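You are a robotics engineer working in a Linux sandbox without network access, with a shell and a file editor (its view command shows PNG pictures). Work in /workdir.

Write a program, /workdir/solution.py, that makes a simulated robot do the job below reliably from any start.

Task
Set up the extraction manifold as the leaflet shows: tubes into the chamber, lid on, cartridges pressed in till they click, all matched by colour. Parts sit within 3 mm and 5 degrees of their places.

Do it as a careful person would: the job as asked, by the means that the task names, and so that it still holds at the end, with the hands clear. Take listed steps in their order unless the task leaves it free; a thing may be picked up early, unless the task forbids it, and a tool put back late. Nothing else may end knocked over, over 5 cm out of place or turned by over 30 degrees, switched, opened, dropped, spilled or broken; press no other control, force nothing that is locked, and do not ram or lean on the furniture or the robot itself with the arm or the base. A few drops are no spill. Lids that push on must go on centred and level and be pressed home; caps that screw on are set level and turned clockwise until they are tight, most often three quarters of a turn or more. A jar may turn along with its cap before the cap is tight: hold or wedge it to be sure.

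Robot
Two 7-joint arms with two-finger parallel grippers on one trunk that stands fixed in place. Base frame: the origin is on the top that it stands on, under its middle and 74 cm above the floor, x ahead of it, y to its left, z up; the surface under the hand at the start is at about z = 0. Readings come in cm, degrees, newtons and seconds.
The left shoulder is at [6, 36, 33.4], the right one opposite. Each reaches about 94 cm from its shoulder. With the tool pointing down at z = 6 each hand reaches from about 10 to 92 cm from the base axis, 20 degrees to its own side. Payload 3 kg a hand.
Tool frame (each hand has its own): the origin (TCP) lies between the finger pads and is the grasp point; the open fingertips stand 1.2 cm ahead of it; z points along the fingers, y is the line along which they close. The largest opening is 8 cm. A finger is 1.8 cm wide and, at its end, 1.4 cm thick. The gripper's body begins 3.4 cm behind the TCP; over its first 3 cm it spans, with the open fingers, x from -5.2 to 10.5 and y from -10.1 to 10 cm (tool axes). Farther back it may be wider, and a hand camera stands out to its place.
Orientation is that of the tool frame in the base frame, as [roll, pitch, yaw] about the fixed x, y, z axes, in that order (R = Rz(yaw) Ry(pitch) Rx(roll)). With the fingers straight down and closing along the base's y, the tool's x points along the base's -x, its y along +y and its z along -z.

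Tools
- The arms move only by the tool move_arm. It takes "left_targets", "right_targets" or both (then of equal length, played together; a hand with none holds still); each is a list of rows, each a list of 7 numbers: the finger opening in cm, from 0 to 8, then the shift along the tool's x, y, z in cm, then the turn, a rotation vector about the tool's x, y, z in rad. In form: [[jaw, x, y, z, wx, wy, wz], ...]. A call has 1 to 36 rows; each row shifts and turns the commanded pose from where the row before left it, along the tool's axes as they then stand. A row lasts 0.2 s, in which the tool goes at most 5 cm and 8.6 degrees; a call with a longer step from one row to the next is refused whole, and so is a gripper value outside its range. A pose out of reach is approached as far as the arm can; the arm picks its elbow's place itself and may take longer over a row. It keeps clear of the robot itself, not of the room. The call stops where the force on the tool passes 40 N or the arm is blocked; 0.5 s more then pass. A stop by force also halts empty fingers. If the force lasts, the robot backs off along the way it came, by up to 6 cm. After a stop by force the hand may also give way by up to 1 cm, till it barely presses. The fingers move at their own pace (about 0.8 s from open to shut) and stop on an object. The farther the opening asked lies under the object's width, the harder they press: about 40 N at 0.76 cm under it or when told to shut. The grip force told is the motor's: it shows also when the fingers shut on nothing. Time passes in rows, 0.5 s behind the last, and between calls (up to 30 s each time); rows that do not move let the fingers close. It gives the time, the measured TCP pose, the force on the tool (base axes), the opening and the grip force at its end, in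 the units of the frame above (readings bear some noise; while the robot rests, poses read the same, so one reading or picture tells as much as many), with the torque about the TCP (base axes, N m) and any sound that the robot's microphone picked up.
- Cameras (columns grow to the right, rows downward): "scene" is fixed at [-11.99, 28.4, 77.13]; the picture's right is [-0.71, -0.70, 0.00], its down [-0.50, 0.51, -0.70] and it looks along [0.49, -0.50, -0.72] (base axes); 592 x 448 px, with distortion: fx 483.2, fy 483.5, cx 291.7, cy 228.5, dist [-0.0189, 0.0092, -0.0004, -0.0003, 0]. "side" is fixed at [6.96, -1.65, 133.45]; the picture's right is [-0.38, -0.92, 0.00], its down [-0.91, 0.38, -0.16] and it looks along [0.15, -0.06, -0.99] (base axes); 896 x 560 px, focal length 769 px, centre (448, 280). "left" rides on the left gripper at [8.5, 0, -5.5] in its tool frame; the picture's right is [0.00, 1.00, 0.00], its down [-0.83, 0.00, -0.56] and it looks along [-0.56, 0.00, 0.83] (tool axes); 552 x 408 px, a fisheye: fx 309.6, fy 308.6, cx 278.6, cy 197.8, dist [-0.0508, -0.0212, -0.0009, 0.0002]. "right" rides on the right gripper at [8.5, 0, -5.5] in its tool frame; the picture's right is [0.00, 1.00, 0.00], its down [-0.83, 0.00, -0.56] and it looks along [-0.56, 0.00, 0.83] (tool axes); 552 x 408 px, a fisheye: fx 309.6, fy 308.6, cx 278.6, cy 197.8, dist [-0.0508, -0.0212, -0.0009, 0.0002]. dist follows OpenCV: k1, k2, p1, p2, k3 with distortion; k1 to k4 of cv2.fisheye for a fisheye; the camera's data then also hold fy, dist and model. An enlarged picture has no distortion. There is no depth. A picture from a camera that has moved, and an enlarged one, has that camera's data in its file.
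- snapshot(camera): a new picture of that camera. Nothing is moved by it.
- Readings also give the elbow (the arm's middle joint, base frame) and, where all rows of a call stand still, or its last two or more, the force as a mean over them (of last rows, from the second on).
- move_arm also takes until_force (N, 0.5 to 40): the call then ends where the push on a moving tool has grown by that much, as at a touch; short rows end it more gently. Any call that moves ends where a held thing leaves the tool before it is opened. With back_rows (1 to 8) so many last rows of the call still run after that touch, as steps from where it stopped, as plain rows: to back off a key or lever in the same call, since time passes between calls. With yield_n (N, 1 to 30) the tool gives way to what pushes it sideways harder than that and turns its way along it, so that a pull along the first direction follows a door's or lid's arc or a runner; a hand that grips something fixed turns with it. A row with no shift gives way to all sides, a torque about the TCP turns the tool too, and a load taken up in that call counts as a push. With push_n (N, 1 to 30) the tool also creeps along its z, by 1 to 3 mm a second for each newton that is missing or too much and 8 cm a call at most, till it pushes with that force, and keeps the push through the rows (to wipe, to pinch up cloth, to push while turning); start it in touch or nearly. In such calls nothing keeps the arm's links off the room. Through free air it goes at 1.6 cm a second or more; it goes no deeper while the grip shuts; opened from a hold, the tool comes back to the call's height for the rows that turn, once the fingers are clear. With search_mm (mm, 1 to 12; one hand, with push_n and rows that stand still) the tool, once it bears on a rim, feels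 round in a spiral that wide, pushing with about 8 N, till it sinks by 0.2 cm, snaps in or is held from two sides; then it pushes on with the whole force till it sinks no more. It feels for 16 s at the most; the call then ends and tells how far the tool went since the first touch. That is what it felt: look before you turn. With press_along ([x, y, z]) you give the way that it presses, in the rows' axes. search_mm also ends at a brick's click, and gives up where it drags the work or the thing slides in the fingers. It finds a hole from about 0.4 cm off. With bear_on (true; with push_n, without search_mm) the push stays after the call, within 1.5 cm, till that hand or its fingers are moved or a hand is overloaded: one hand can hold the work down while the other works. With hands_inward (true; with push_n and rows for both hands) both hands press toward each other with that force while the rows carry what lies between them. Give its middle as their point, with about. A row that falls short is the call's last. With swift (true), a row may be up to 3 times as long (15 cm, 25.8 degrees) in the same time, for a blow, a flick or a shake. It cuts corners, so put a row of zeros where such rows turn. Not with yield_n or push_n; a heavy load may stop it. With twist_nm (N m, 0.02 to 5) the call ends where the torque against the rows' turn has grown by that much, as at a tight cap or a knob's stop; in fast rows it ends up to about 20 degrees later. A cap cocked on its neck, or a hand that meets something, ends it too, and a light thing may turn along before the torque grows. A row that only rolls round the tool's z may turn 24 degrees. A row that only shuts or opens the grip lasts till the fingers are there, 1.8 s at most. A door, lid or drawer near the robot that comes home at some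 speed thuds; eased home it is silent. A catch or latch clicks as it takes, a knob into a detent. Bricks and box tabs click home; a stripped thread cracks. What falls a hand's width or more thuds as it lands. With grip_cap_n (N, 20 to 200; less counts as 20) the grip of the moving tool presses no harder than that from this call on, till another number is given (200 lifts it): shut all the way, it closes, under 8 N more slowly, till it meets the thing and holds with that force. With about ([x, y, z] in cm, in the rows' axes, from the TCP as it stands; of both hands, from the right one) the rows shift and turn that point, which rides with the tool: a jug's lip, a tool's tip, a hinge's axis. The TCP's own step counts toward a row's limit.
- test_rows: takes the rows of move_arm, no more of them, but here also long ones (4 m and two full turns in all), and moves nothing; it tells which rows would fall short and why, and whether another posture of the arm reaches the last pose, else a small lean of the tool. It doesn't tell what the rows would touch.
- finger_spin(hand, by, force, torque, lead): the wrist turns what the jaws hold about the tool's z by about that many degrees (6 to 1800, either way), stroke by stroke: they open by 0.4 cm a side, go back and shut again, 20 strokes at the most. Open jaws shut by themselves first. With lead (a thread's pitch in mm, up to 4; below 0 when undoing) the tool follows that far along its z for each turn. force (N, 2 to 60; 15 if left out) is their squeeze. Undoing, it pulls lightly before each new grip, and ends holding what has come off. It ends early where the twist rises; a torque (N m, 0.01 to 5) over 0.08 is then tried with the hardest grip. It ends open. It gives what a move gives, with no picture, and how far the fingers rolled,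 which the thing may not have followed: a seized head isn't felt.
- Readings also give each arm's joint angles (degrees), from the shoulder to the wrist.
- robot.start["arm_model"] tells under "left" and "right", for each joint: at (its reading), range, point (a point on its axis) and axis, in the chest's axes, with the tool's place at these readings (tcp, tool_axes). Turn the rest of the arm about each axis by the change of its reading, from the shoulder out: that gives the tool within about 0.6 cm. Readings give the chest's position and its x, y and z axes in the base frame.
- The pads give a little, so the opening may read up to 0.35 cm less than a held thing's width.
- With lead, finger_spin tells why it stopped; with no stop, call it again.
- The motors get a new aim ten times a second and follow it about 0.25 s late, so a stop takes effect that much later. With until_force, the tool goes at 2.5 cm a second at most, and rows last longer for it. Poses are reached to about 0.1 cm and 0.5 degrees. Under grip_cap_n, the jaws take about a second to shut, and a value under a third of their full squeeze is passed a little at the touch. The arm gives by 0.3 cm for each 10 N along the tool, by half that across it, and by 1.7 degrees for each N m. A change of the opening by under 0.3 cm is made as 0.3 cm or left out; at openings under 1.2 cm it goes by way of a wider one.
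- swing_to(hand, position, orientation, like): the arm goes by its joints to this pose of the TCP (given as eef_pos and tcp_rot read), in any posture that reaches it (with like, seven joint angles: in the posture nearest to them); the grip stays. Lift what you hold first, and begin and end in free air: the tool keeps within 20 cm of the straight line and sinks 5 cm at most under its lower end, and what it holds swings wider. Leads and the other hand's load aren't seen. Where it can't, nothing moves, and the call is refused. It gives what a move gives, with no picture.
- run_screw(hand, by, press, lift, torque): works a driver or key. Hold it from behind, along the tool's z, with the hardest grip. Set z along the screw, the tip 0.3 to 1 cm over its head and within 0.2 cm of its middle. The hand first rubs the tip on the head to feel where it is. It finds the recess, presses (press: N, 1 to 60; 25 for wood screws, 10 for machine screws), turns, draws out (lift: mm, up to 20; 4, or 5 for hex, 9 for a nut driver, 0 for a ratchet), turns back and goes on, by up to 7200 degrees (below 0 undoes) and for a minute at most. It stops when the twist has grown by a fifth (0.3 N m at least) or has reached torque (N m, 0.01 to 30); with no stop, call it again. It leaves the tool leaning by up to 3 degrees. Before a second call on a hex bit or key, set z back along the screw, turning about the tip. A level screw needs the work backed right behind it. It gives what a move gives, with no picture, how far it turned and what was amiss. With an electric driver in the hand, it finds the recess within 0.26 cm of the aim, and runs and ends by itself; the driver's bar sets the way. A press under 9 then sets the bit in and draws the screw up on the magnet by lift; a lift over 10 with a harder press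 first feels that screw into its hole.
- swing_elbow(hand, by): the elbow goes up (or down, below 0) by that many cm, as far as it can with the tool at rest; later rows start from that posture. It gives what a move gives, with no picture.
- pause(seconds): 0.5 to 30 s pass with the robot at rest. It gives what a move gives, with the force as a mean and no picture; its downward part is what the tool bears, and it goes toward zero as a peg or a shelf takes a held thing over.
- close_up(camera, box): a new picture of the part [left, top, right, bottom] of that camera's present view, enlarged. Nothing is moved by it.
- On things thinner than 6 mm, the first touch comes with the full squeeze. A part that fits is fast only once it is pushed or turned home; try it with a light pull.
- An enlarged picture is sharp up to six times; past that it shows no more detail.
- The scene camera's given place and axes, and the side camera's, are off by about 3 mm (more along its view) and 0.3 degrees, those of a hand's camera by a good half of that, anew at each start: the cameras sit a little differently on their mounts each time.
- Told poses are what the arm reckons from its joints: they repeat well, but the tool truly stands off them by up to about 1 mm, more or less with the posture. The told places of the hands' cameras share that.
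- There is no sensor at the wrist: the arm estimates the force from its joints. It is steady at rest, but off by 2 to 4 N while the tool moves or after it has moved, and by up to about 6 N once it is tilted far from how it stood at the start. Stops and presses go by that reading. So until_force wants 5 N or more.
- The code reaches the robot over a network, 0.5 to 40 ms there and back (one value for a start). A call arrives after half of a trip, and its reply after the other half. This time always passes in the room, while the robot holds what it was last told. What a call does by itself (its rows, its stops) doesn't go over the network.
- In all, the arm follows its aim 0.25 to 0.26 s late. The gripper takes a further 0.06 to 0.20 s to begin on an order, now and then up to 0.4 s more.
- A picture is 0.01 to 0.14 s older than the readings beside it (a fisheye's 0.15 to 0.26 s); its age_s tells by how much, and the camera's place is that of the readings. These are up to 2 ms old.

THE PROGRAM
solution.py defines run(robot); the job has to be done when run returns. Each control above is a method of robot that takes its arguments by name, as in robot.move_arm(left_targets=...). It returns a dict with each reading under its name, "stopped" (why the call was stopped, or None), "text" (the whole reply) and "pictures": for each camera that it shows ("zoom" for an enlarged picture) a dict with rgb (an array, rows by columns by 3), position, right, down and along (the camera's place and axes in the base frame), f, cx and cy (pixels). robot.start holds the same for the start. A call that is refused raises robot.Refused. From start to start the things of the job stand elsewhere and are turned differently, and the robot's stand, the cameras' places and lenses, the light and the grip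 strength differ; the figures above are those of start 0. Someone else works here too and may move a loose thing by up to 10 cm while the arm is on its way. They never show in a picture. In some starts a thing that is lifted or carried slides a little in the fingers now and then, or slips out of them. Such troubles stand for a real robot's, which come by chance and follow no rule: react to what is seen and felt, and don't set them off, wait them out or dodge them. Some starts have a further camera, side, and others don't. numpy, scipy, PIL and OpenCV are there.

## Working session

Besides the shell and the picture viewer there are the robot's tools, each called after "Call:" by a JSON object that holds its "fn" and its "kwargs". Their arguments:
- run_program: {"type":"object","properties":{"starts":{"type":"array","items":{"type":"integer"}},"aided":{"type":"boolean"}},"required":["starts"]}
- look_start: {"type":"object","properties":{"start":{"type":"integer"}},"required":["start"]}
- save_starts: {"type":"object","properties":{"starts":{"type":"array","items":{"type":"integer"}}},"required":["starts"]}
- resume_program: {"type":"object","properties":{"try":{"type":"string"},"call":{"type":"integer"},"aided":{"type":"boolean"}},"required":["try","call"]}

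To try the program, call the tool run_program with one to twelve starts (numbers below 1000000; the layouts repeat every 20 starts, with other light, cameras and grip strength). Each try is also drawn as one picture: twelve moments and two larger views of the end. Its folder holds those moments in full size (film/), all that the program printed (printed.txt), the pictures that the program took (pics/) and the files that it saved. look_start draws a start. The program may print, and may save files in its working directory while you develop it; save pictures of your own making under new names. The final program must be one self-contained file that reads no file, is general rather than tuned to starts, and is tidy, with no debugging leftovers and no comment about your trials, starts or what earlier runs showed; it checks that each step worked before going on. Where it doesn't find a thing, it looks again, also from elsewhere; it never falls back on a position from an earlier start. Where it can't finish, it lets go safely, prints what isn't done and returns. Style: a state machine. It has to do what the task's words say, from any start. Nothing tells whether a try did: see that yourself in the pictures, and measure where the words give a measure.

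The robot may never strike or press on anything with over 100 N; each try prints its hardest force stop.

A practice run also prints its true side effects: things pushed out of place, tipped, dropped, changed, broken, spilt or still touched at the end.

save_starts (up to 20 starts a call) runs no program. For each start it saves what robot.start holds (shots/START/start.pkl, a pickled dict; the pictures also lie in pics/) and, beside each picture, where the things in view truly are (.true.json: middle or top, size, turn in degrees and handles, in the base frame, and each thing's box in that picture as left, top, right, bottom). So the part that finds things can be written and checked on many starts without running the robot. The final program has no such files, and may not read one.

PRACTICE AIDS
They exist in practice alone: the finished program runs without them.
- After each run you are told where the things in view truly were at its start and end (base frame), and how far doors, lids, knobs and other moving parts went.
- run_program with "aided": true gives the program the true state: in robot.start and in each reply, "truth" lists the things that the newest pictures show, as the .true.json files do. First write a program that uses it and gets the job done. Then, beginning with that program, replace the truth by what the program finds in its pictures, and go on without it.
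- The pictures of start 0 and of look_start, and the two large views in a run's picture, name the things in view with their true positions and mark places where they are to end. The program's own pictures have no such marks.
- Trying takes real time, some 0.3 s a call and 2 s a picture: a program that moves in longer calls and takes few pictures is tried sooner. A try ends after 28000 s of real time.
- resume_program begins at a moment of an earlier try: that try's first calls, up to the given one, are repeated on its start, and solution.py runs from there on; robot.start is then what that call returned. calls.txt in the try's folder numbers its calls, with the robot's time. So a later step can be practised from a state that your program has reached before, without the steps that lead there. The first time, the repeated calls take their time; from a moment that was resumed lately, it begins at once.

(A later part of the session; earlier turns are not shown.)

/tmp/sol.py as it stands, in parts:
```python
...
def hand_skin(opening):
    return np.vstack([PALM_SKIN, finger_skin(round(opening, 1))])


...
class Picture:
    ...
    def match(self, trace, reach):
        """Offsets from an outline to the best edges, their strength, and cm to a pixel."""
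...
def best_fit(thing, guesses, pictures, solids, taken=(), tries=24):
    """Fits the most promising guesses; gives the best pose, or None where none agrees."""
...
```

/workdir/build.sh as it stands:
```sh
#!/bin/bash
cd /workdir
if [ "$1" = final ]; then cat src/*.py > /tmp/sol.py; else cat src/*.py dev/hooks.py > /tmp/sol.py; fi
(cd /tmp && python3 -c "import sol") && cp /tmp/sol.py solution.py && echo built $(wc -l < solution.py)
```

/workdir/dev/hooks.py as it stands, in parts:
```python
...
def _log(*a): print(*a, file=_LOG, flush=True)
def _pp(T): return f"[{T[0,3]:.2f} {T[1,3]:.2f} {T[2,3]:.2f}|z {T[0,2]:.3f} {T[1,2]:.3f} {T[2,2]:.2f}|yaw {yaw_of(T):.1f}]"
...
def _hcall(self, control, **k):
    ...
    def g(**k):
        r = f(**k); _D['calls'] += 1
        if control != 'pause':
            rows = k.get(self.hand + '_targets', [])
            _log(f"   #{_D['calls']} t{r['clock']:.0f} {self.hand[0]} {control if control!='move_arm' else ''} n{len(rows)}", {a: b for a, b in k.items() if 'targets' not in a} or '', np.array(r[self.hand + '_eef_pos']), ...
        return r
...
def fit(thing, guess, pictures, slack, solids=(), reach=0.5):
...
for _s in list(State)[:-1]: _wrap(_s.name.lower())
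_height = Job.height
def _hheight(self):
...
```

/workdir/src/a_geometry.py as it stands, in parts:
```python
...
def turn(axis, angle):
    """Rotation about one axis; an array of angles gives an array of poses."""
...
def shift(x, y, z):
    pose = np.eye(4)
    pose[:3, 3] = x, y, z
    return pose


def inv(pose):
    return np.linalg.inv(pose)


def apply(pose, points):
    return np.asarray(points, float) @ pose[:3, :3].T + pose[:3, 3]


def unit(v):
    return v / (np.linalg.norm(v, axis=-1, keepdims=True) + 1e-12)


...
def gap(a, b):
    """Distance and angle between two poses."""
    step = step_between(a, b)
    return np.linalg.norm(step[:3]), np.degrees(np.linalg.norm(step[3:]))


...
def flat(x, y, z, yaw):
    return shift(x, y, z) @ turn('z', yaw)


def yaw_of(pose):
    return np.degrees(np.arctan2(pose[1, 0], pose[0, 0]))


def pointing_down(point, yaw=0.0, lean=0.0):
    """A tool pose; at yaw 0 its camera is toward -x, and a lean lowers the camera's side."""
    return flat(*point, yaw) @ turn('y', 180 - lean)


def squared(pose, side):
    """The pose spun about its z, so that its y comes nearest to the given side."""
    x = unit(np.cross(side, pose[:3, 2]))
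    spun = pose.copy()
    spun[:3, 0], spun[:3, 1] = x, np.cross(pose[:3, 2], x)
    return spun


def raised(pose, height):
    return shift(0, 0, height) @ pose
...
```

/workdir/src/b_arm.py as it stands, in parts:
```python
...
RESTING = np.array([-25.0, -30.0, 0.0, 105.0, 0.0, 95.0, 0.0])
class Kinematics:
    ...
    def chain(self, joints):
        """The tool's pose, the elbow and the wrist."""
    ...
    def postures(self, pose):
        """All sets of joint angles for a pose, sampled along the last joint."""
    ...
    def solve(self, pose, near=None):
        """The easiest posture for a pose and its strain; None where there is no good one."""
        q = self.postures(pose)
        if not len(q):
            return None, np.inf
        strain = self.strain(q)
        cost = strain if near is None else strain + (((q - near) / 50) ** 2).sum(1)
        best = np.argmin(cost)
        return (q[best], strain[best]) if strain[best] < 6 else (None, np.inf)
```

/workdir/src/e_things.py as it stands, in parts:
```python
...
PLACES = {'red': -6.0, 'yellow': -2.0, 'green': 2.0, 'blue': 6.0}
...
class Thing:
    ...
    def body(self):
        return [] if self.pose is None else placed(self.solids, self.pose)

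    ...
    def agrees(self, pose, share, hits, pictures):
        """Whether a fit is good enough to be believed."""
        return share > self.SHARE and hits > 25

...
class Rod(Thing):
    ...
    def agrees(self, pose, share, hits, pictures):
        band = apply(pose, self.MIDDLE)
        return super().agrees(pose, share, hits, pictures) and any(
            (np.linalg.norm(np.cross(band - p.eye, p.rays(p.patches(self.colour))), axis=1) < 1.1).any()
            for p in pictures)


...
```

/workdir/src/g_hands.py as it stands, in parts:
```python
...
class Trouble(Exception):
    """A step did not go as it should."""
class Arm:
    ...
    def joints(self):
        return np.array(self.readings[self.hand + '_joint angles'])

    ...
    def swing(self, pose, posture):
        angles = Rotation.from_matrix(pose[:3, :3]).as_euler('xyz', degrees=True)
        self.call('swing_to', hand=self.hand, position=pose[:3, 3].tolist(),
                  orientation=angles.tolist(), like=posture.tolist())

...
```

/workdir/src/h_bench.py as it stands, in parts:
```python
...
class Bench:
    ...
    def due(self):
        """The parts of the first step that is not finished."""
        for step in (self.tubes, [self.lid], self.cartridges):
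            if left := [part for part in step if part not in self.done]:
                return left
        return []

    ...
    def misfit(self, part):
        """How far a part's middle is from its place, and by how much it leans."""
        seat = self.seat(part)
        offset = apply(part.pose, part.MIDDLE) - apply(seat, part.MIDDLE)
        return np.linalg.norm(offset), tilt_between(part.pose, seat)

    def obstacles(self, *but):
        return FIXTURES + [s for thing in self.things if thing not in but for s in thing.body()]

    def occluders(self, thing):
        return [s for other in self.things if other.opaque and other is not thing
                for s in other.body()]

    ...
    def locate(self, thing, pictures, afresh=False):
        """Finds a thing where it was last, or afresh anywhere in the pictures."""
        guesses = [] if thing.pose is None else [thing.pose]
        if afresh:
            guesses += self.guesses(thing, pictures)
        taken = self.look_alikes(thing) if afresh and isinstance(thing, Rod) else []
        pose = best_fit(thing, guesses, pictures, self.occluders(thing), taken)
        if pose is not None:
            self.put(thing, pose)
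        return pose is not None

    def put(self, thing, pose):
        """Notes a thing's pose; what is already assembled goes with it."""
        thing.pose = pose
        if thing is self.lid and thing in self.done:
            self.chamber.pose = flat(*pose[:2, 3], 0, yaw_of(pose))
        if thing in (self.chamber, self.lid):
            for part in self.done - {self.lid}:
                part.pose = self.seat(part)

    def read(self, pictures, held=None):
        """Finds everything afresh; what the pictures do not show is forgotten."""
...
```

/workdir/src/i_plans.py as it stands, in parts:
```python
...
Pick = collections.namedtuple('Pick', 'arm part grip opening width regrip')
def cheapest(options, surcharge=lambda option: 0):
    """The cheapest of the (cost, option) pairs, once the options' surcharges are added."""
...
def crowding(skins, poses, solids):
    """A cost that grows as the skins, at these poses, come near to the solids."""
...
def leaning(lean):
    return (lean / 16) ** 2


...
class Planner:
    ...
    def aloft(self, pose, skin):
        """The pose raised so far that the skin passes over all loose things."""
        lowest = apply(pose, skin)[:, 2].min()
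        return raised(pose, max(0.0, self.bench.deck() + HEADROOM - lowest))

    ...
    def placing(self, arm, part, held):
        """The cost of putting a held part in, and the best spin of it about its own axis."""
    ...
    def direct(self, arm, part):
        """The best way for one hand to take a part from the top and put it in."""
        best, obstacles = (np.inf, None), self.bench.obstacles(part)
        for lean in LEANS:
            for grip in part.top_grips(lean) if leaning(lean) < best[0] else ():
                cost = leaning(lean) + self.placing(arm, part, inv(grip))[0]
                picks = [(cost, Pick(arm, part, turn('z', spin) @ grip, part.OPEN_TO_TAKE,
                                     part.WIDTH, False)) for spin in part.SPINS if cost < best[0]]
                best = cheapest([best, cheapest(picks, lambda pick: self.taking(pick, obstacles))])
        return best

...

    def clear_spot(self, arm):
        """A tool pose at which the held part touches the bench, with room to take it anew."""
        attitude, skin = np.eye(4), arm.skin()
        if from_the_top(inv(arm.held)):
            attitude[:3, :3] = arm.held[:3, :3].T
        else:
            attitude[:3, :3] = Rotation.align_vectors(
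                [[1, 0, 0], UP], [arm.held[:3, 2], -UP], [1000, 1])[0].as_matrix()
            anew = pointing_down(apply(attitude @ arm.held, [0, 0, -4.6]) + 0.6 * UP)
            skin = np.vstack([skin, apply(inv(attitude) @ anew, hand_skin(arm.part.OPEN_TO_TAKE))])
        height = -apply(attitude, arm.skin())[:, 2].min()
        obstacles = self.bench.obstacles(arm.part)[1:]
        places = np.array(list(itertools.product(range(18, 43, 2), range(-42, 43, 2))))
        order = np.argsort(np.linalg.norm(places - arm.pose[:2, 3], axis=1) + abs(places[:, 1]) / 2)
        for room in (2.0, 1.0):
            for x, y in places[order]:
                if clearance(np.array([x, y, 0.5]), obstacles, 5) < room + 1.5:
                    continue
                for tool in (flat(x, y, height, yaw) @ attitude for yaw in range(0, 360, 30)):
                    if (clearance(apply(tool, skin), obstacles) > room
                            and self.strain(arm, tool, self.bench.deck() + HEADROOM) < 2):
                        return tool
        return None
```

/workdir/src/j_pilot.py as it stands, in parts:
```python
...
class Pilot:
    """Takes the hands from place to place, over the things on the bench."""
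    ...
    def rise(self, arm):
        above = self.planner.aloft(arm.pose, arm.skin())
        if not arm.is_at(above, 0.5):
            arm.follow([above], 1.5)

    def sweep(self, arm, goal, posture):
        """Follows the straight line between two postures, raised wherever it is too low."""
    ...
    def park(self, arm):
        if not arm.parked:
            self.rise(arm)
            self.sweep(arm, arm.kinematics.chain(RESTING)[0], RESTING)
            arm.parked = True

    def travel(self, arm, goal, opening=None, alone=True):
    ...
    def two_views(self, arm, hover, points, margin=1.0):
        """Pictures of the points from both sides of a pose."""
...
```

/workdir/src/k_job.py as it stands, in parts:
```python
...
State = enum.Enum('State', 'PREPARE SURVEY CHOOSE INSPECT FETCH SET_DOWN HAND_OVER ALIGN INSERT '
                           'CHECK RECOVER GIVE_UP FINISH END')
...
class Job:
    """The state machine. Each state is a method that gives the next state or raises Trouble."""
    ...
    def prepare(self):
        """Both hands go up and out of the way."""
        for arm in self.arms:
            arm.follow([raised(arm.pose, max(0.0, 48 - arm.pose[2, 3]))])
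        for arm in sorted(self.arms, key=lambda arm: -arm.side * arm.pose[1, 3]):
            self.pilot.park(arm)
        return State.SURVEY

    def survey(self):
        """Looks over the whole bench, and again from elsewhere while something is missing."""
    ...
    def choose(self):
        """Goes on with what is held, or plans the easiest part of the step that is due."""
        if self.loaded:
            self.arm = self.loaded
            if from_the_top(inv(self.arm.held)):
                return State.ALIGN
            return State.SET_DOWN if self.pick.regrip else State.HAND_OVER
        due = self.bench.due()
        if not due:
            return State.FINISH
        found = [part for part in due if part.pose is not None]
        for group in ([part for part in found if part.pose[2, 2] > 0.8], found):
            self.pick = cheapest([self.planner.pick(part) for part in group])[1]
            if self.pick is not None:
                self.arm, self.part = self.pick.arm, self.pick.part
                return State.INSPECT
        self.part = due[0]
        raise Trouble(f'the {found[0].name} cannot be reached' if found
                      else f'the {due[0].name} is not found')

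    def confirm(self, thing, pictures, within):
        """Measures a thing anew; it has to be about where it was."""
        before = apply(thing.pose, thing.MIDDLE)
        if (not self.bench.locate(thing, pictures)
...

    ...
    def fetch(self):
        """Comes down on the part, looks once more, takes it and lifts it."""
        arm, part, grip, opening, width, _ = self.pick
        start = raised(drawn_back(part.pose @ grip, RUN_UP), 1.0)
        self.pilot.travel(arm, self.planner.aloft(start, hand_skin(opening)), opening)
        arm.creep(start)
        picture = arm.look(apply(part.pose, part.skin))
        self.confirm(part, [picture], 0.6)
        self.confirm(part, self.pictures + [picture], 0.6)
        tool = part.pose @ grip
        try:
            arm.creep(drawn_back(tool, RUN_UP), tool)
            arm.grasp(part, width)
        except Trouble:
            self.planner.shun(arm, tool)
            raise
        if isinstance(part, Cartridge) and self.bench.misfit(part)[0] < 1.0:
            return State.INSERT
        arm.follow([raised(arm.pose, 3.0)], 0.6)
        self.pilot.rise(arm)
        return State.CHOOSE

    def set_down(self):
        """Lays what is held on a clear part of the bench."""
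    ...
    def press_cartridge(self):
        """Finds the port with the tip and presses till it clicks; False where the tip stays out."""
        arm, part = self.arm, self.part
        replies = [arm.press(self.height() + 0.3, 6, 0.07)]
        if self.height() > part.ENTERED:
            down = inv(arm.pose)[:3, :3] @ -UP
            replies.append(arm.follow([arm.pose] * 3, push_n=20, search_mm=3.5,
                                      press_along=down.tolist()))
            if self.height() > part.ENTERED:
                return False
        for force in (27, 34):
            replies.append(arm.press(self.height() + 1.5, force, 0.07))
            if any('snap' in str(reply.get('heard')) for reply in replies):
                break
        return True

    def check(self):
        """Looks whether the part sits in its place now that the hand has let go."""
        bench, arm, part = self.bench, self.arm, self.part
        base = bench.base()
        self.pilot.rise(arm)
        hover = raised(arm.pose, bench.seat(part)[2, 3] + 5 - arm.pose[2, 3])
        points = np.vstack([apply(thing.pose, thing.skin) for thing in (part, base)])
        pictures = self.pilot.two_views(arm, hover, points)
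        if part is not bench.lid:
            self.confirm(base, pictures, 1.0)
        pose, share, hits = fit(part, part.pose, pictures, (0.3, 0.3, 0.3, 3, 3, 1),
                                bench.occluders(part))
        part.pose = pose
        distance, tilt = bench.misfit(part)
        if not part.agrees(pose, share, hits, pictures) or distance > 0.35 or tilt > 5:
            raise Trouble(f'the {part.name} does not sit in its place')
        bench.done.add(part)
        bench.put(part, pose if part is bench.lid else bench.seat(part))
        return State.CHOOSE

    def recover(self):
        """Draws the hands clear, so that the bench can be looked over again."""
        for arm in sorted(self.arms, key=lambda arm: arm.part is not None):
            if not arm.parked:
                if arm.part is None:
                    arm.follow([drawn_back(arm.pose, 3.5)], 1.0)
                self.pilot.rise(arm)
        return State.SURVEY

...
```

```bash
cd /workdir && python3 - <<'E'
import re
def sub(f,a,b,n=1):
    s=open(f).read(); assert s.count(a)>=1,(f,a); open(f,'w').write(s.replace(a,b) if n==0 else s.replace(a,b,n))
sub('src/b_arm.py','''        q = self.postures(pose)
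        if not len(q):
            return None, np.inf
        strain = self.strain(q)
        cost = strain if near is None else strain + (((q - near) / 50) ** 2).sum(1)
        best = np.argmin(cost)
        return (q[best], strain[best]) if strain[best] < 6 else (None, np.inf)

''','''        q = self.postures(pose)
        strain = self.strain(q) + (max(0.0, -self.side * pose[1, 3] - 8) / 10) ** 2
        q, strain = q[strain < 6], strain[strain < 6]
        if not len(q):
            return None, np.inf
        best = np.argmin(strain if near is None else strain + (((q - near) / 50) ** 2).sum(1))
        return q[best], strain[best]
''')
sub('src/b_arm.py','''"""The easiest posture for a pose and its strain; None where there is no good one."""''','''"""The easiest posture for a pose and its strain, which grows across the trunk too."""''')
sub('src/a_geometry.py','''def squared(pose, side):
    """The pose spun about its z, so that its y comes nearest to the given side."""
    x = unit(np.cross(side, pose[:3, 2]))
    spun = pose.copy()
    spun[:3, 0], spun[:3, 1] = x, np.cross(pose[:3, 2], x)
    return spun


''','')
sub('src/j_pilot.py','''            self.sweep(arm, arm.kinematics.chain(RESTING)[0], RESTING)
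            arm.parked = True
''','''            rest = arm.kinematics.chain(RESTING)[0]
            self.sweep(arm, rest, RESTING)
            if np.abs(arm.joints - RESTING).max() > 30 and arm.pose[2, 3] > 45:
                arm.swing(rest, RESTING)
            arm.parked = True
''')
# bench
sub('src/h_bench.py','''        pose = best_fit(thing, guesses, pictures, self.occluders(thing), taken)
        if pose is not None:
''','''        pose = best_fit(thing, guesses, pictures, self.occluders(thing), taken)
        if pose is None and taken and thing in self.due() and self.base().pose is not None:
            holes = [self.base().pose @ shift(x, 0, thing.SEAT + 0.2) for x in PLACES.values()]
            pose = best_fit(thing, holes, pictures, self.occluders(thing))
        if pose is not None:
''')
sub('src/h_bench.py','''        if thing is self.lid and thing in self.done:
            self.chamber.pose = flat(*pose[:2, 3], 0, yaw_of(pose))
''','''        if thing is self.lid and pose[2, 3] > thing.SEAT - 0.5:
            if thing in self.done or self.chamber.pose is None:
                self.chamber.pose = flat(*pose[:2, 3], 0, yaw_of(pose))
''')
sub('src/h_bench.py','''    def obstacles(self, *but):''','''    def in_place(self, part, within):
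        distance, tilt = self.misfit(part)
        return distance < within and tilt < 6

    def obstacles(self, *but):''')
# planner
sub('src/i_plans.py','''                picks = [(cost, Pick(arm, part, turn('z', spin) @ grip, part.OPEN_TO_TAKE,
                                     part.WIDTH, False)) for spin in part.SPINS if cost < best[0]]
''','''                picks = [(cost + more, Pick(arm, part, turn('z', spin) @ grip, opening, part.WIDTH,
                                            False))
                         for more, opening in ((0, part.OPEN_TO_TAKE), (5, part.OPEN_TO_LEAVE))
                         for spin in part.SPINS]
                picks = [pair for pair in picks if pair[0] < best[0]]
''')
sub('src/i_plans.py','''                cost = leaning(lean) + self.placing(arm, part, inv(grip))[0]
''','''                cost = leaning(lean) + 0.3 * arm.parked + self.placing(arm, part, inv(grip))[0]
''')
sub('src/i_plans.py','''    def clear_spot(self, arm):''','''    def viewpoint(self, part):
        """A hand and a pose from which a part's seat is seen well, across the row."""
        seat, skin = self.bench.seat(part), hand_skin(8.0)
        options = []
        for arm, side, off in itertools.product(self.arms, (90, -90), (0, 20, -20, 40, -40)):
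            pose = self.aloft(pointing_down(seat[:3, 3], yaw_of(seat) + side + off), skin)
            cost = leaning(off / 2) + 3 * arm.parked + gap(arm.pose, pose)[1] / 120
            cost += crowding([skin], [pose], self.bench.leaflet.body())
            options.append((cost + arm.kinematics.solve(pose)[1], (arm, pose)))
        return cheapest(options)[1]

    def clear_spot(self, arm):''')
# job
sub('src/k_job.py','''        found = [part for part in due if part.pose is not None]
''','''        found = [part for part in due if part.pose is not None]
        for part in found:
            if isinstance(part, Tube) and self.bench.in_place(part, 0.6):
                self.part = part
                return State.CHECK
''')
sub('src/k_job.py','''        if isinstance(part, Cartridge) and self.bench.misfit(part)[0] < 1.0:
''','''        if isinstance(part, Cartridge) and self.bench.in_place(part, 1.0):
''')
s=open('src/k_job.py').read()
i=s.index('    def check(self):'); j=s.index('    def recover(self):')
s=s[:i]+'''    def check(self):
        """Looks whether the part sits in its place now that the hand has let go."""
        bench, part, base = self.bench, self.part, self.bench.base()
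        view = self.planner.viewpoint(part)
        if view is None:
            raise Trouble(f'the {part.name} cannot be looked at')
        points = np.vstack([apply(thing.pose, thing.skin) for thing in (part, base)])
        pictures = self.pilot.two_views(*view, points)
        if part is not bench.lid:
            self.confirm(base, pictures, 1.0)
        part.pose, share, hits = fit(part, bench.seat(part), pictures, (0.3, 0.3, 0.3, 3, 3, 1),
                                     bench.occluders(part))
        if not (part.agrees(part.pose, 1.2 * share, hits, pictures) and bench.in_place(part, 0.35)):
            raise Trouble(f'the {part.name} does not sit in its place')
        bench.done.add(part)
        bench.put(part, part.pose if part is bench.lid else bench.seat(part))
        return State.CHOOSE

'''+s[j:]
s=s.replace('''                self.pilot.rise(arm)
        return State.SURVEY

    def give_up''','''                self.pilot.park(arm)
        return State.SURVEY

    def give_up''')
open('src/k_job.py','w').write(s)
sub('dev/hooks.py',"""'w', r[self.hand + '_grip_width'],""","""'w', r[self.hand + '_grip_width'], 'q' + str([round(v) for v in r[self.hand + '_joint angles']]).replace(' ', '') if len(rows) > 7 and len(k) == 1 or not rows else '',""")
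sub('dev/hooks.py',"""_height = Job.height""","""_sweep = Pilot.sweep
def _hsweep(self, arm, goal, posture):
    _sweep(self, arm, goal, posture); d = gap(arm.pose, goal)
    if np.abs(arm.joints - posture).max() > 20 or d[0] > 0.4 or d[1] > 3: _log('  POSTURE want', posture.round(), 'got', arm.joints.round(), _pp(goal), f'off {d[0]:.1f}/{d[1]:.0f}')
Pilot.sweep = _hsweep
_height = Job.height""")
E
cat > dev/sum.py <<'E'
import sys,re,glob
# short digest of a try's log: python3 dev/sum.py 015
for d in sorted(sum([glob.glob(f'/workdir/runs/{a}*') for a in sys.argv[1:]],[])):
    L=open(d+'/log.txt').read().split('\n'); print('##',d.split('/')[-1]); out=[];low={};st=''
    for i,l in enumerate(L):
        if l.startswith('=='):
            w=l.split(); st=w[1]; last=l
            if st in('INSPECT',): out.append('\n '+''.join(x[0] for x in w[2:-3])+w[-3]+':')
            if st not in('CHOOSE',): out.append({'INSPECT':'i','FETCH':'f','ALIGN':'a','INSERT':'n','CHECK':'c'}.get(st,st))
        elif l.startswith('!!'): out.append(f'\n   L{i+1} '+l+'\n   ')
        elif 'POSTURE' in l and not l.endswith(('0.0/0','0.1/0','0.2/0','0.1/1','0.2/1','0.0/1')): out.append(f'[short L{i+1} {l.split()[-1]}]')
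        elif l.startswith('  pick') and st=='INSPECT': w=l.split(); k=w.index('tilt'); out.append(f"({w[k-1][0]} t{w[k+1]} d{w[k+3]} o{w[k+5]}{' R' if w[k+7]=='True' else ''})")
        elif l.startswith('  fit'):
            m=re.match(r'  fit(\d+) (.*?) p\[.*share (\S+) hits (\S+)',l); k=(st[:3],m[2].split()[-1][:4])
            if k not in low or float(m[3])<low[k][0]: low[k]=(float(m[3]),m[4],m[1])
        elif l.startswith('   #'):
            if 'snap' in l: out.append('snap')
            if 'search_mm' in l: out.append('SEARCH')
            if ' swing_to' in l: out.append('SWING')
            if 'stopped' in l and 'as much as was asked' not in l: out.append(f'[STOP L{i+1}]')
        elif l.startswith('  height') and L[i+1].startswith('   #') and 'n1 ' in L[i+1]: out.append('h'+l.split()[1])
    print(' '.join(out)); print(' low:',' '.join(f'{a}.{b}={v[0]}/{v[1]}@{v[2]}' for (a,b),v in low.items()),'|',last.split('#')[1])
E
python3 dev/sum.py 014 | head -12; ./build.sh
```

```text
## 014_start0
PREPARE SURVEY 
 yt#33: i (l t0 d0.4 o3.2) f a n h-0.07 c 
 gt#66: i (r t-10 d0.4 o3.2) f a n h0.12 c 
 bt#97: i (r t0 d0.4 o3.2) f a n h0.08 c 
 rt#128: i (l t0 d0.4 o3.2) f a n h0.06 c 
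 l#160: i 
   L192 !! TROUBLE inspect the left arm refused a move: it found no way there; nothing moved
    RECOVER SURVEY 
   L198 !! TROUBLE survey the left hand does not get where it is needed
    RECOVER SURVEY 
   L202 !! TROUBLE survey the left hand does not get where it is needed
built 1805
```

Call:
{"fn": "run_program", "kwargs": {"starts": [0,1,8], "aided": true}}

```text
start 0: the program ran to its end; ended at 977 s after 475 calls; force stops 0; side effects: none; picture: runs/015_start0/film.png
truly, at the start (base frame, cm): manifold chamber middle [34.9, -14.6, 4.8], turned -1.0 degrees; collection tube middle [27.5, 15.6, 4.6], turned -65.0 degrees; collection tube middle [29.4, 11.6, 4.6], turned -65.0 degrees; collection tube middle [31.2, 7.6, 4.6], turned -65.0 degrees; collection tube middle [33.1, 3.7, 4.6], turned -65.0 degrees; manifold lid middle [28.7, -32.7, 2.6], turned -109.0 degrees; extraction cartridge middle [37.2, -28.7, 4.7], turned -109.0 degrees; extraction cartridge middle [35.8, -32.8, 4.7], turned -109.0 degrees; extraction cartridge middle [34.4, -37.0, 4.7], turned -109.0 degrees; extraction cartridge middle [33.0, -41.1, 4.7], turned -109.0 degrees; manifold leaflet middle [58.9, -12.5, 13.3], turned -93.0 degrees; cartridge holder middle [30.2, -33.2, 1.0], turned -109.0 degrees; collection tube holder middle [30.3, 9.6, 1.7], turned -65.0 degrees
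truly, at the end (base frame, cm): manifold chamber middle [34.9, -14.6, 4.8], turned -1.0 degrees; collection tube middle [35.2, -14.6, 4.8], turned -140.0 degrees; collection tube middle [27.2, -14.5, 4.8], turned 114.0 degrees; collection tube middle [39.1, -14.7, 4.8], turned 174.0 degrees; collection tube middle [31.1, -14.6, 4.8], turned 89.0 degrees; manifold lid middle [28.7, -32.7, 2.6], turned -109.0 degrees; extraction cartridge middle [37.2, -28.7, 4.7], turned -109.0 degrees; extraction cartridge middle [35.8, -32.8, 4.7], turned -109.0 degrees; extraction cartridge middle [34.4, -37.0, 4.7], turned -109.0 degrees; extraction cartridge middle [33.0, -41.1, 4.7], turned -109.0 degrees
insert: the yellow tube does not go in
fetch: the right hand fell short
fetch: the right hand fell short
fetch: the right hand fell short
fetch: the right hand fell short
fetch: the right hand fell short
fetch: the right hand fell short
fetch: the right hand fell short
inspect: the right hand does not get where it is needed
Not done: lid, blue cartridge, green cartridge, yellow cartridge, red cartridge.

start 1: the program ran to its end; ended at 890 s after 510 calls; force stops 1, the hardest at 40 N; side effects: none; picture: runs/015_start1/film.png
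truly, at the start (base frame, cm): manifold chamber middle [28.7, 9.1, 4.8], turned 60.0 degrees; collection tube middle [35.4, 41.7, 4.6], turned -94.0 degrees; collection tube middle [35.1, 37.3, 4.6], turned -94.0 degrees; collection tube middle [34.8, 32.9, 4.6], turned -94.0 degrees; collection tube middle [34.5, 28.5, 4.6], turned -94.0 degrees; manifold lid middle [27.9, -18.9, 2.6], turned -87.0 degrees; extraction cartridge middle [34.4, -11.9, 4.7], turned -87.0 degrees; extraction cartridge middle [34.6, -16.3, 4.7], turned -87.0 degrees; extraction cartridge middle [34.8, -20.7, 4.7], turned -87.0 degrees; extraction cartridge middle [35.1, -25.1, 4.7], turned -87.0 degrees; manifold leaflet middle [57.8, 12.1, 13.3], turned -101.0 degrees; collection tube holder middle [34.9, 35.1, 1.7], turned -94.0 degrees; lens wipe box middle [64.0, -41.0, 3.5], turned -97.0 degrees; label tape roll middle [64.0, 59.0, 1.0], turned -90.0 degrees; cartridge holder middle [29.5, -18.8, 1.0], turned -87.0 degrees
truly, at the end (base frame, cm): manifold chamber middle [28.7, 9.1, 4.8], turned 60.0 degrees; collection tube middle [28.8, 9.3, 4.8], turned 131.0 degrees; collection tube middle [24.8, 2.4, 4.8], turned -108.0 degrees; collection tube middle [30.9, 12.8, 4.8], turned 145.0 degrees; collection tube middle [26.8, 5.8, 4.8], turned -93.0 degrees; manifold lid middle [27.9, 7.6, 10.8], turned 60.0 degrees; extraction cartridge middle [30.9, 12.7, 15.4], turned -8.0 degrees; extraction cartridge middle [28.9, 9.3, 15.4], turned -103.0 degrees; extraction cartridge middle [26.9, 5.9, 15.4], turned -116.0 degrees; extraction cartridge middle [24.9, 2.3, 15.4], turned -52.0 degrees
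align: the chamber is not where it was
align: the chamber is not where it was
align: the chamber is not where it was
insert: the right hand fell short
insert: the left hand fell short
The manifold is set up.

start 8: the program ran to its end; ended at 685 s after 387 calls; force stops 0; side effects: sm cartridge green is still touched; picture: runs/015_start8/film.png
truly, at the start (base frame, cm): manifold chamber middle [32.2, 3.8, 4.8], turned 162.0 degrees; collection tube middle [34.4, 29.9, 4.6], turned -116.0 degrees; collection tube middle [32.5, 25.9, 4.6], turned -116.0 degrees; collection tube middle [30.6, 22.0, 4.6], turned -116.0 degrees; collection tube middle [28.7, 18.0, 4.6], turned -116.0 degrees; manifold lid middle [28.1, -20.5, 2.6], turned -86.0 degrees; extraction cartridge middle [34.4, -13.4, 4.7], turned -86.0 degrees; extraction cartridge middle [34.7, -17.8, 4.7], turned -86.0 degrees; extraction cartridge middle [35.0, -22.2, 4.7], turned -86.0 degrees; extraction cartridge middle [35.4, -26.6, 4.7], turned -86.0 degrees; manifold leaflet middle [58.0, -2.3, 13.3], turned -97.0 degrees; cartridge holder middle [29.7, -20.4, 1.0], turned -86.0 degrees; lens wipe box middle [64.0, -46.0, 3.5], turned -97.0 degrees; label tape roll middle [64.0, 54.0, 1.0], turned -90.0 degrees
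truly, at the end (base frame, cm): manifold chamber middle [32.2, 3.8, 4.8], turned 162.0 degrees; collection tube middle [31.9, 3.9, 4.8], turned 106.0 degrees; collection tube middle [39.5, 1.4, 4.8], turned -148.0 degrees; collection tube middle [28.2, 5.1, 4.8], turned 57.0 degrees; collection tube middle [35.8, 2.7, 4.8], turned -74.0 degrees; manifold lid middle [33.9, 3.3, 10.8], turned 162.0 degrees; extraction cartridge middle [34.4, -13.4, 4.7], turned -86.0 degrees; extraction cartridge middle [40.9, -52.3, 61.8], turned 25.0 degrees; extraction cartridge middle [35.0, -22.2, 4.7], turned -86.0 degrees; extraction cartridge middle [35.4, -26.6, 4.7], turned -86.0 degrees
align: the chamber is not where it was
align: the chamber is not where it was
align: the chamber is not where it was
align: the chamber is not where it was
align: the chamber is not where it was
align: the chamber is not where it was
align: the right hand fell short
recover: the right arm refused a move: it found no way there; nothing moved
recover: the right arm refused a move: it found no way there; nothing moved
recover: the right arm refused a move: it found no way there; nothing moved
recover: the right arm refused a move: it found no way there; nothing moved
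recover: the right arm refused a move: it found no way there; nothing moved
recover: the right arm refused a move: it found no way there; nothing moved
recover: the right arm refused a move: it found no way there; nothing moved
give_up: the right arm refused a move: it found no way there; nothing moved
Not done: blue cartridge, green cartridge, yellow cartridge, red cartridge.
```

```bash
cd /workdir; python3 dev/sum.py 015 | cut -c1-330; grep -h POSTURE runs/015_*/log.txt | cut -c1-200 | head -30
```

```text
## 015_start0
PREPARE SWING SURVEY [short L15 0.3/0] 
 yt#34: i (l t0 d0.4 o3.2) f a n a n a n 
   L97 !! TROUBLE insert the yellow tube does not go in
    RECOVER SURVEY a n h0.05 c 
 gt#109: i (r t-10 d0.4 o3.2) f a n h0.11 c 
 bt#141: i (r t0 d0.4 o3.2) f a n h0.06 c 
 rt#172: i [short L224 0.4/0] (l t0 d0.4 o3.2) f a n h0.08 c 
 l#207: i (r t20 d-4.2 o6.6) f 
   L275 !! TROUBLE fetch the right hand fell short
    RECOVER SURVEY [short L285 0.4/0] SWING 
 l#244: i [short L309 0.4/1] SWING (r t20 d-4.2 o6.6) f 
   L318 !! TROUBLE fetch the right hand fell short
    RECOVER SURVEY SWING 
 l#282: i (r t20 d-4.2 o6.6) f 
   L360 !! TROUBLE fetch the right hand fell short
    RECOVER SURVEY 
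 l#318: i (r t20 d-4.2 o6.6) f 
   L401 !! TROUBLE fetch the right hand fell short
    RECOVER SURVEY SWING 
 l#355: i [short L436 0.3/0] (r t20 d-4.2 o6.6) f 
   L443 !! TROUBLE fetch the right hand fell short
    RECOVER SURVEY SWING 
 l#392: i [short L478 0.3/0] (r t20 d-4.2 o6.6) f 
   L486 !! TROUBLE fetch the right hand fell short
    RECOVER SURVEY 
 l#428: i [short L519 0.3/0] (r t20 d-4.2 o6.6) f 
   L527 !! TROUBLE fetch the right hand fell short
    RECOVER SURVEY [short L537 0.3/0] SWING 
 l#465: i SWING [short L565 3.1/6] SWING 
   L569 !! TROUBLE inspect the right hand does not get where it is needed
    GIVE_UP RECOVER FINISH
 low: SUR.pads=0.93/112@1 INS.tube=0.58/70@25 FET.tube=0.57/102@27 ALI.tube=0.73/37@28 ALI.cham=0.46/101@38 CHE.cham=0.59/261@52 CHE.tube=0.58/84@33 INS.lid=0.95/250@55 | 475 real 872
## 015_start1
PREPARE SURVEY SWING 
 gt#34: i (l t-10 d0.4 o3.2) f a n h0.04 c 
 yt#67: i (l t-20 d0.4 o3.2) f a n a n a n h0.11 c 
 rt#115: i (l t0 d0.4 o3.2) f a n a n h0.05 c 
 bt#154: i (l t-10 d0.4 o3.2) f a 
   L218 !! TROUBLE align the chamber is not where it was
    RECOVER SWING SURVEY a 
   L252 !! TROUBLE align the chamber is not where it was
    RECOVER SURVEY a 
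   L283 !! TROUBLE align the chamber is not where it was
    RECOVER SURVEY a n h0.07 c 
 l#249: i (l t10 d-4.1 o6.6) f a n h-0.04 c 
 bc#284: i (l t-10 d1.4 o3.2) f a n snap SEARCH [STOP L400] c 
 gc#319: i [short L416 0.4/0] (r t-10 d1.4 o3.2) f a n snap c 
 yc#351: i [short L458 3.4/0] SWING (r t10 d1.4 o3.2) f [STOP L470] a n snap c 
 rc#388: i (r t-10 d1.4 o3.2) f a n SEARCH snap 
   L535 !! TROUBLE insert the right hand fell short
    RECOVER SURVEY [short L546 0.4/0] 
 rc#440: i (l t0 d1.4 o3.2) f n 
   L589 !! TROUBLE insert the left hand fell short
    RECOVER SURVEY 
 rc#484: i (l t0 d1.4 o3.2) f n c FINISH
 low: SUR.pads=0.87/105@0 INS.tube=0.56/67@2 FET.tube=0.57/101@4 ALI.tube=0.66/32@5 ALI.cham=0.31/60@55 CHE.cham=0.56/240@64 CHE.tube=0.53/77@12 INS.lid=0.86/227@66 FET.lid=0.88/350@68 ALI.lid=0.86/104@80 CHE.lid=0.92/180@92 INS.cart=0.82/133@85 FET.cart=0.71/58@114 ALI.cart=0.66/50@77 CHE.cart=0.76/145@93 | 508 real 949
## 015_start8
PREPARE SURVEY SWING 
 yt#34: i [short L39 0.3/0] [short L41 0.3/0] (r t0 d0.4 o3.2) f a n h-0.02 c 
 gt#68: i [short L84 0.4/1] (l t-20 d0.4 o3.2) f a n h0.16 c 
 rt#99: i (r t0 d0.4 o3.2) f a n a n h0.04 c 
 bt#142: i (r t0 d0.4 o3.2) f a 
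   L201 !! TROUBLE align the chamber is not where it was
    RECOVER SURVEY a n a n a 
   L261 !! TROUBLE align the chamber is not where it was
    RECOVER SURVEY a 
   L294 !! TROUBLE align the chamber is not where it was
    RECOVER SURVEY a 
   L328 !! TROUBLE align the chamber is not where it was
    RECOVER [short L332 0.4/0] SWING SURVEY a 
   L363 !! TROUBLE align the chamber is not where it was
    RECOVER [short L367 0.5/1] SURVEY a 
   L396 !! TROUBLE align the chamber is not where it was
    RECOVER SURVEY a n h0.19 c 
 l#313: i (l t0 d-4.0 o6.6) f a n h-0.07 c 
 gc#348: i [short L490 9.6/0] SWING (r t10 d1.4 o3.2) f a 
   L511 !! TROUBLE align the right hand fell short
    RECOVER [short L515 0.5/1] 
   L516 !! TROUBLE recover the right arm refused a move: it found no way there; nothing moved
    RECOVER 
   L520 !! TROUBLE recover the right arm refused a move: it found no way there; nothing moved
    RECOVER 
   L524 !! TROUBLE recover the right arm refused a move: it found no way there; nothing moved
    RECOVER 
   L528 !! TROUBLE recover the right arm refused a move: it found no way there; nothing moved
    RECOVER 
   L532 !! TROUBLE recover the right arm refused a move: it found no way there; nothing moved
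    RECOVER 
   L536 !! TROUBLE recover the right arm refused a move: it found no way there; nothing moved
    RECOVER 
   L540 !! TROUBLE recover the right arm refused a move: it found no way there; nothing moved
    GIVE_UP RECOVER 
   L545 !! TROUBLE recover the right arm refused a move: it found no way there; nothing moved
    
   L546 !! TROUBLE give_up the right arm refused a move: it found no way there; nothing moved
    FINISH
 low: SUR.pads=0.98/117@0 INS.tube=0.52/59@13 FET.tube=0.56/98@15 ALI.tube=0.42/22@62 ALI.cham=0.25/57@55 CHE.cham=0.55/236@77 CHE.tube=0.53/78@21 INS.lid=0.94/247@79 FET.lid=0.94/124@80 ALI.lid=0.86/110@84 CHE.lid=0.95/245@86 INS.cart=0.8/154@87 FET.cart=0.74/70@88 ALI.cart=0.61/32@90 | 379 real 788
  POSTURE want [-25. -30.   0. 105.   0.  95.   0.] got [ 11. -33. -21. 104. -14.  97.  14.] [40.95 52.32 63.93|z 0.157 0.073 -0.98|yaw -155.0] off 0.1/0
  POSTURE want [-25. -30.   0. 105.   0.  95.   0.] got [ -3. -31. -14. 105.  -8.  95.   8.] [40.95 -52.28 63.93|z 0.157 -0.073 -0.98|yaw 155.0] off 0.3/0
  POSTURE want [ 54.   3.   7. 108.  -0.  69. -29.] got [ 27.   3.  34. 108.  -2.  69. -28.] [34.00 -14.00 38.00|z 0.000 -0.000 -1.00|yaw 90.0] off 0.1/0
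  POSTURE want [-40.   0.  83. 151.   3.  28. -20.] got [ 18.  -0.  25. 151.   4.  28. -21.] [37.54 6.42 14.83|z -0.006 -0.037 -1.00|yaw 120.0] off 0.1/0
  POSTURE want [  23.   19.   42.  123.  -18.   44. -180.] got [   4.   28.   62.  122.  -34.   49. -169.] [31.09 -14.50 18.58|z 0.001 0.003 -1.00|yaw -75.9] off 0.1/0
  POSTURE want [ 28.  -6.  40. 117.   4.  68.   2.] got [-21. -37.  76. 114.  36.  79. -22.] [24.00 -14.00 38.00|z 0.000 -0.000 -1.00|yaw 115.0] off 0.0/0
  POSTURE want [-25. -30.   0. 105.   0.  95.   0.] got [ -5. -31. -12. 105.  -8.  96.   8.] [40.95 -52.28 63.93|z 0.157 -0.073 -0.98|yaw 155.0] off 0.4/0
  POSTURE want [ 11. -11.  44. 161.  15.  27.  41.] got [-11. -20.  71. 160.  35.  32.  27.] [29.29 6.74 14.85|z 0.020 -0.003 -1.00|yaw -180.0] off 0.1/0
  POSTURE want [-25. -30.   0. 105.   0.  95.   0.] got [ 10. -34. -21. 105. -15.  97.  14.] [40.95 -52.28 63.93|z 0.157 -0.073 -0.98|yaw 155.0] off 0.4/0
  POSTURE want [-25. -30.   0. 105.   0.  95.   0.] got [  7. -33. -20. 105. -12.  96.  12.] [40.95 52.32 63.93|z 0.157 0.073 -0.98|yaw -155.0] off 0.4/1
  POSTURE want [-25. -30.   0. 105.   0.  95.   0.] got [  7. -33. -19. 105. -13.  96.  12.] [40.95 -52.28 63.93|z 0.157 -0.073 -0.98|yaw 155.0] off 0.2/0
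  POSTURE want [ 54.   3.   7. 108.  -0.  69. -29.] got [ 27.   3.  34. 108.  -2.  69. -28.] [34.00 -14.00 38.00|z 0.000 -0.000 -1.00|yaw 90.0] off 0.1/0
  POSTURE want [ 52.  -5.  17. 117.   2.  68.   4.] got [ 30.  -6.  39. 116.   4.  68.   2.] [24.00 14.00 38.00|z 0.000 0.000 -1.00|yaw -115.0] off 0.1/0
  POSTURE want [ 39.  -5.  30. 117.   3.  68.   3.] got [ 17.  -7.  51. 117.   6.  68.   1.] [24.00 -14.00 38.00|z 0.000 -0.000 -1.00|yaw 115.0] off 0.1/0
  POSTURE want [-25. -30.   0. 105.   0.  95.   0.] got [ 11. -33. -21. 104. -14.  97.  14.] [40.95 -52.28 63.93|z 0.157 -0.073 -0.98|yaw 155.0] off 0.2/0
  POSTURE want [ 33. -10.  19. 168. 131. -21. -63.] got [ 56. -10.  -1. 169. 125. -24. -56.] [28.83 -27.41 14.92|z 0.323 -0.111 -0.94|yaw 161.1] off 0.3/0
  POSTURE want [-25. -30.   0. 105.   0.  95.   0.] got [ -5. -31. -12. 105.  -8.  96.   8.] [40.95 -52.28 63.93|z 0.157 -0.073 -0.98|yaw 155.0] off 0.2/0
  POSTURE want [-25. -30.   0. 105.   0.  95.   0.] got [  7. -33. -19. 104. -13.  97.  12.] [40.95 -52.28 63.93|z 0.157 -0.073 -0.98|yaw 155.0] off 0.2/0
  POSTURE want [-25. -30.   0. 105.   0.  95.   0.] got [  2. -32. -17. 105. -11.  96.  10.] [40.95 52.32 63.93|z 0.157 0.073 -0.98|yaw -155.0] off 0.3/0
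  POSTURE want [ 52.  -5.  17. 117.   2.  68.   4.] got [ 30.  -6.  39. 117.   4.  68.   2.] [24.00 14.00 38.00|z 0.000 0.000 -1.00|yaw -115.0] off 0.1/0
  POSTURE want [-25. -30.   0. 105.   0.  95.   0.] got [ -2. -32. -14. 105.  -9.  96.   9.] [40.95 52.32 63.93|z 0.157 0.073 -0.98|yaw -155.0] off 0.3/0
  POSTURE want [-25. -30.   0. 105.   0.  95.   0.] got [ 12. -33. -22. 104. -15.  98.  14.] [40.95 -52.28 63.93|z 0.157 -0.073 -0.98|yaw 155.0] off 0.3/0
  POSTURE want [-25. -30.   0. 105.   0.  95.   0.] got [ 16. -35. -24. 104. -17.  98.  16.] [40.95 52.32 63.93|z 0.157 0.073 -0.98|yaw -155.0] off 0.2/0
  POSTURE want [ -32.  -23.   39.  171. -147.  -11.   -6.] got [ -31.  -24.   32.  172. -130.   -7.  -24.] [27.85 -32.36 13.04|z 0.318 -0.107 -0.94|yaw -19.0] off 3.1/6
  POSTURE want [-25. -30.   0. 105.   0.  95.   0.] got [ -4. -31. -13. 105.  -8.  96.   8.] [40.96 -52.30 63.94|z 0.157 -0.073 -0.98|yaw 155.0] off 0.1/0
  POSTURE want [-25. -30.   0. 105.   0.  95.   0.] got [  8. -33. -20. 104. -14.  97.  13.] [40.96 -52.30 63.94|z 0.157 -0.073 -0.98|yaw 155.0] off 0.1/0
  POSTURE want [ 49. -31. -65. 171. -56.  38. -68.] got [ 22. -19. -31. 174. -30.  27. -86.] [35.22 37.12 12.96|z -0.011 0.048 -1.00|yaw 75.0] off 0.1/1
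  POSTURE want [ 51. -35. -71. 171. -62.  40. -66.] got [ 34. -23. -48. 174. -42.  27. -79.] [35.09 37.21 12.82|z 0.006 0.021 -1.00|yaw 75.0] off 0.1/0
  POSTURE want [-25. -30.   0. 105.   0.  95.   0.] got [  8. -33. -20. 105. -13.  97.  12.] [40.96 52.30 63.94|z 0.157 0.073 -0.98|yaw -155.0] off 0.1/0
  POSTURE want [ 39.  -5.  30. 117.   3.  68.   3.] got [ -2. -14.  68. 116.  14.  69.  -5.] [24.00 -14.00 38.00|z 0.000 -0.000 -1.00|yaw 115.0] off 0.1/0
```

```bash
cd /workdir && L=runs/015_start0/log.txt; sed -n '52,97p' $L | cut -c1-170; echo ....; sed -n '262,276p' $L | cut -c1-190
```

```text
   #48 t85 l  n6  [33.12  3.66 18.76] F [-0.4, 2.5, 0.1] w 1.54   
== CHOOSE yellow tube #48 real 87
== ALIGN yellow tube #48 real 87
   #49 t88 l  n10  [ 31.22 -14.5   18.82] F [-0.9, 1.9, -1.6] w 1.54 q[31,16,33,123,-12,44,-4]  
  fit5 yellow tube p[51] share 0.89 hits 46 moved 0.19/1.8 [31.15 -14.33 19.27|z -0.000 0.030 1.00|yaw -76.1] ERR [-0.05  0.06  0.12] tilt 1.7/1
  fit6 chamber p[51] share 0.83 hits 213 moved 0.09/0.2 [33.12 -14.64 0.01|z -0.000 0.002 1.00|yaw -0.9] ERR [-0.03 -0.06  0.01] tilt 0.1/0
   #52 t94 l  n21 {'until_force': 9} [ 31.26 -14.69  12.64] F [0.6, 3.1, 0.0] w 1.54   
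  fit7 yellow tube p[54] share 0.86 hits 45 moved 0.05/0.6 [31.10 -14.65 13.19|z 0.009 0.005 1.00|yaw -15.9] ERR [-0.24  0.03  0.14] tilt 0.6/1
  fit8 chamber p[54] share 0.76 hits 160 moved 0.03/0.0 [33.12 -14.66 0.03|z -0.001 0.000 1.00|yaw -0.9] ERR [-0.04 -0.09  0.03] tilt 0.0/0
== INSERT yellow tube #54 real 100
  height 4.62
   #55 t100 l  n27 {'until_force': 6} [ 31.29 -14.65   8.83] F [-0.4, 1.8, -2.4] w 1.54  stopped in row 21 (left hand): the force on the tool changed by as much as was as
  height 0.79
   #56 t100 l  n2  [ 31.32 -14.7    9.85] F [-1.2, 0.7, -1.0] w 1.5   
== ALIGN yellow tube #56 real 106
   #57 t102 l  n6  [ 31.31 -14.61  18.56] F [-0.7, 1.1, -0.7] w 1.5   
   #58 t110 l  n36  [ 31.09 -14.5   18.59] F [-1.8, 1.2, -1.1] w 1.5 q[6,26,59,123,-30,46,-153]  
   #59 t111 l  n3  [ 31.14 -14.46  18.62] F [-0.8, 1.3, -1.8] w 1.5   
  fit9 yellow tube p[61] share 0.87 hits 44 moved 0.01/1.4 [31.14 -14.66 19.13|z 0.008 0.022 1.00|yaw 104.0] ERR [ 0.01 -0.24  0.18] tilt 1.4/2
  fit10 chamber p[61] share 0.87 hits 223 moved 0.04/0.0 [33.11 -14.68 0.04|z -0.000 -0.000 1.00|yaw -1.0] ERR [-0.04 -0.11  0.04] tilt 0.0/0
   #62 t115 l  n13 {'until_force': 9} [ 31.1  -14.52  12.6 ] F [-1.0, 2.3, 1.4] w 1.5   
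  fit11 yellow tube p[64] share 0.87 hits 44 moved 0.01/0.2 [31.14 -14.67 13.15|z -0.011 0.009 1.00|yaw 104.0] ERR [-0.02 -0.2   0.2 ] tilt 0.8/1
  fit12 chamber p[64] share 0.61 hits 143 moved 0.05/0.0 [33.11 -14.67 0.05|z -0.000 -0.000 1.00|yaw -0.9] ERR [-0.04 -0.1   0.05] tilt 0.0/0
   #65 t117 l  n2 {'until_force': 9} [ 31.07 -14.46  12.63] F [-0.2, 2.3, -1.4] w 1.5   
  fit13 yellow tube p[67] share 0.89 hits 46 moved 0.02/0.1 [31.09 -14.62 13.15|z 0.000 -0.002 1.00|yaw 104.0] ERR [-0.01 -0.21  0.2 ] tilt 0.1/0
  fit14 chamber p[67] share 0.61 hits 139 moved 0.05/0.0 [33.11 -14.69 0.05|z 0.000 0.000 1.00|yaw -0.9] ERR [-0.04 -0.12  0.05] tilt 0.0/0
== INSERT yellow tube #67 real 132
  height 4.55
   #68 t121 l  n27 {'until_force': 6} [ 31.07 -14.44  11.14] F [-2.2, 1.7, 0.2] w 1.5  stopped in row 11 (left hand): the force on the tool changed by as much as was aske
  height 3.06
   #69 t122 l  n3  [ 31.07 -14.43  12.15] F [-1.8, 1.2, -0.6] w 1.5   
== ALIGN yellow tube #69 real 137
   #70 t124 l  n5  [ 31.08 -14.5   18.63] F [0.8, 1.4, -2.2] w 1.5   
   #71 t125 l  n1  [ 31.07 -14.47  18.52] F [-1.3, 2.7, -1.2] w 1.5   
  POSTURE want [  23.   19.   42.  123.  -18.   44. -180.] got [   4.   28.   62.  122.  -34.   49. -169.] [31.09 -14.50 18.58|z 0.001 0.003 -1.00|yaw -75.9] off 0.1/0
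  fit15 yellow tube p[73] share 0.88 hits 45 moved 0.02/1.1 [31.12 -14.61 19.03|z -0.006 0.022 1.00|yaw 104.0] ERR [ 0.04 -0.19  0.18] tilt 1.3/2
  fit16 chamber p[73] share 0.86 hits 221 moved 0.05/0.1 [33.14 -14.68 0.05|z -0.000 -0.000 1.00|yaw -1.0] ERR [-0.02 -0.11  0.05] tilt 0.0/0
   #74 t129 l  n13 {'until_force': 9} [ 31.1  -14.52  12.66] F [-1.3, -0.5, -0.4] w 1.5   
  fit17 yellow tube p[76] share 0.88 hits 45 moved 0.02/0.4 [31.15 -14.64 13.18|z 0.004 0.007 1.00|yaw 104.1] ERR [ 0.03 -0.17  0.13] tilt 0.5/0
  fit18 chamber p[76] share 0.58 hits 134 moved 0.05/0.0 [33.12 -14.66 0.05|z 0.000 0.000 1.00|yaw -0.9] ERR [-0.03 -0.09  0.05] tilt 0.0/0
== INSERT yellow tube #76 real 149
  height 4.58
   #77 t134 l  n27 {'until_force': 6} [ 31.07 -14.5    9.85] F [-1.3, 2.8, -1.1] w 1.5  stopped in row 16 (left hand): the force on the tool changed by as much as was ask
  height 1.76
   #78 t135 l  n3  [ 31.07 -14.43  10.81] F [-0.2, -0.4, -0.6] w 1.5   
!! TROUBLE insert the yellow tube does not go in
....
  fit52 chamber p[204, 207] share 0.59 hits 261 moved 0.02/0.2 [33.15 -14.66 0.01|z -0.002 0.002 1.00|yaw -0.9] ERR [-0.01 -0.08  0.02] tilt 0.1/0
  fit53 red tube p[204, 207] share 0.69 hits 101 moved 0.13/2.0 [27.21 -14.52 8.45|z 0.033 -0.003 1.00|yaw -0.9] ERR [-0.12 -0.01 -0.09] tilt 1.9/0
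== CHOOSE red tube #207 real 413
  pick lid right tilt 20 depth -4.2 open 6.6 regrip False [28.65 -32.69 4.77|z 0.319 -0.109 -0.94|yaw 160.9]
== INSPECT lid #207 real 413
   #208 t380 l  n33  [40.82 52.16 64.14] F [-0.2, 2.0, -2.4] w 7.97 q[-9,-31,-10,105,-6,95,6]  
   #209 t388 r  n35  [ 28.8  -27.47  15.03] F [1.3, 0.3, 0.2] w 7.97 q[52,-10,1,169,126,-23,-58]  
   #212 t390 r  n2  [ 27.85 -32.41  13.04] F [0.8, 0.0, -0.2] w 7.97   
  fit54 lid p[211, 214] share 0.96 hits 254 moved 0.07/0.1 [28.70 -32.68 0.77|z -0.001 -0.000 1.00|yaw -109.1] ERR [-0.    0.02 -0.03] tilt 0.1/0
  pick lid right tilt 20 depth -4.2 open 6.6 regrip False [28.70 -32.68 4.98|z 0.325 -0.111 -0.94|yaw 160.9]
== FETCH lid #214 real 424
   #215 t393 r  n1  [ 27.85 -32.4   13.03] F [0.9, -0.2, -0.1] w 6.56   
   #216 t394 r  n10 {'until_force': 9} [ 27.91 -32.39  11.83] F [0.2, -1.0, 1.5] w 6.56   
!! TROUBLE fetch the right hand fell short
== RECOVER lid #216 real 425
```

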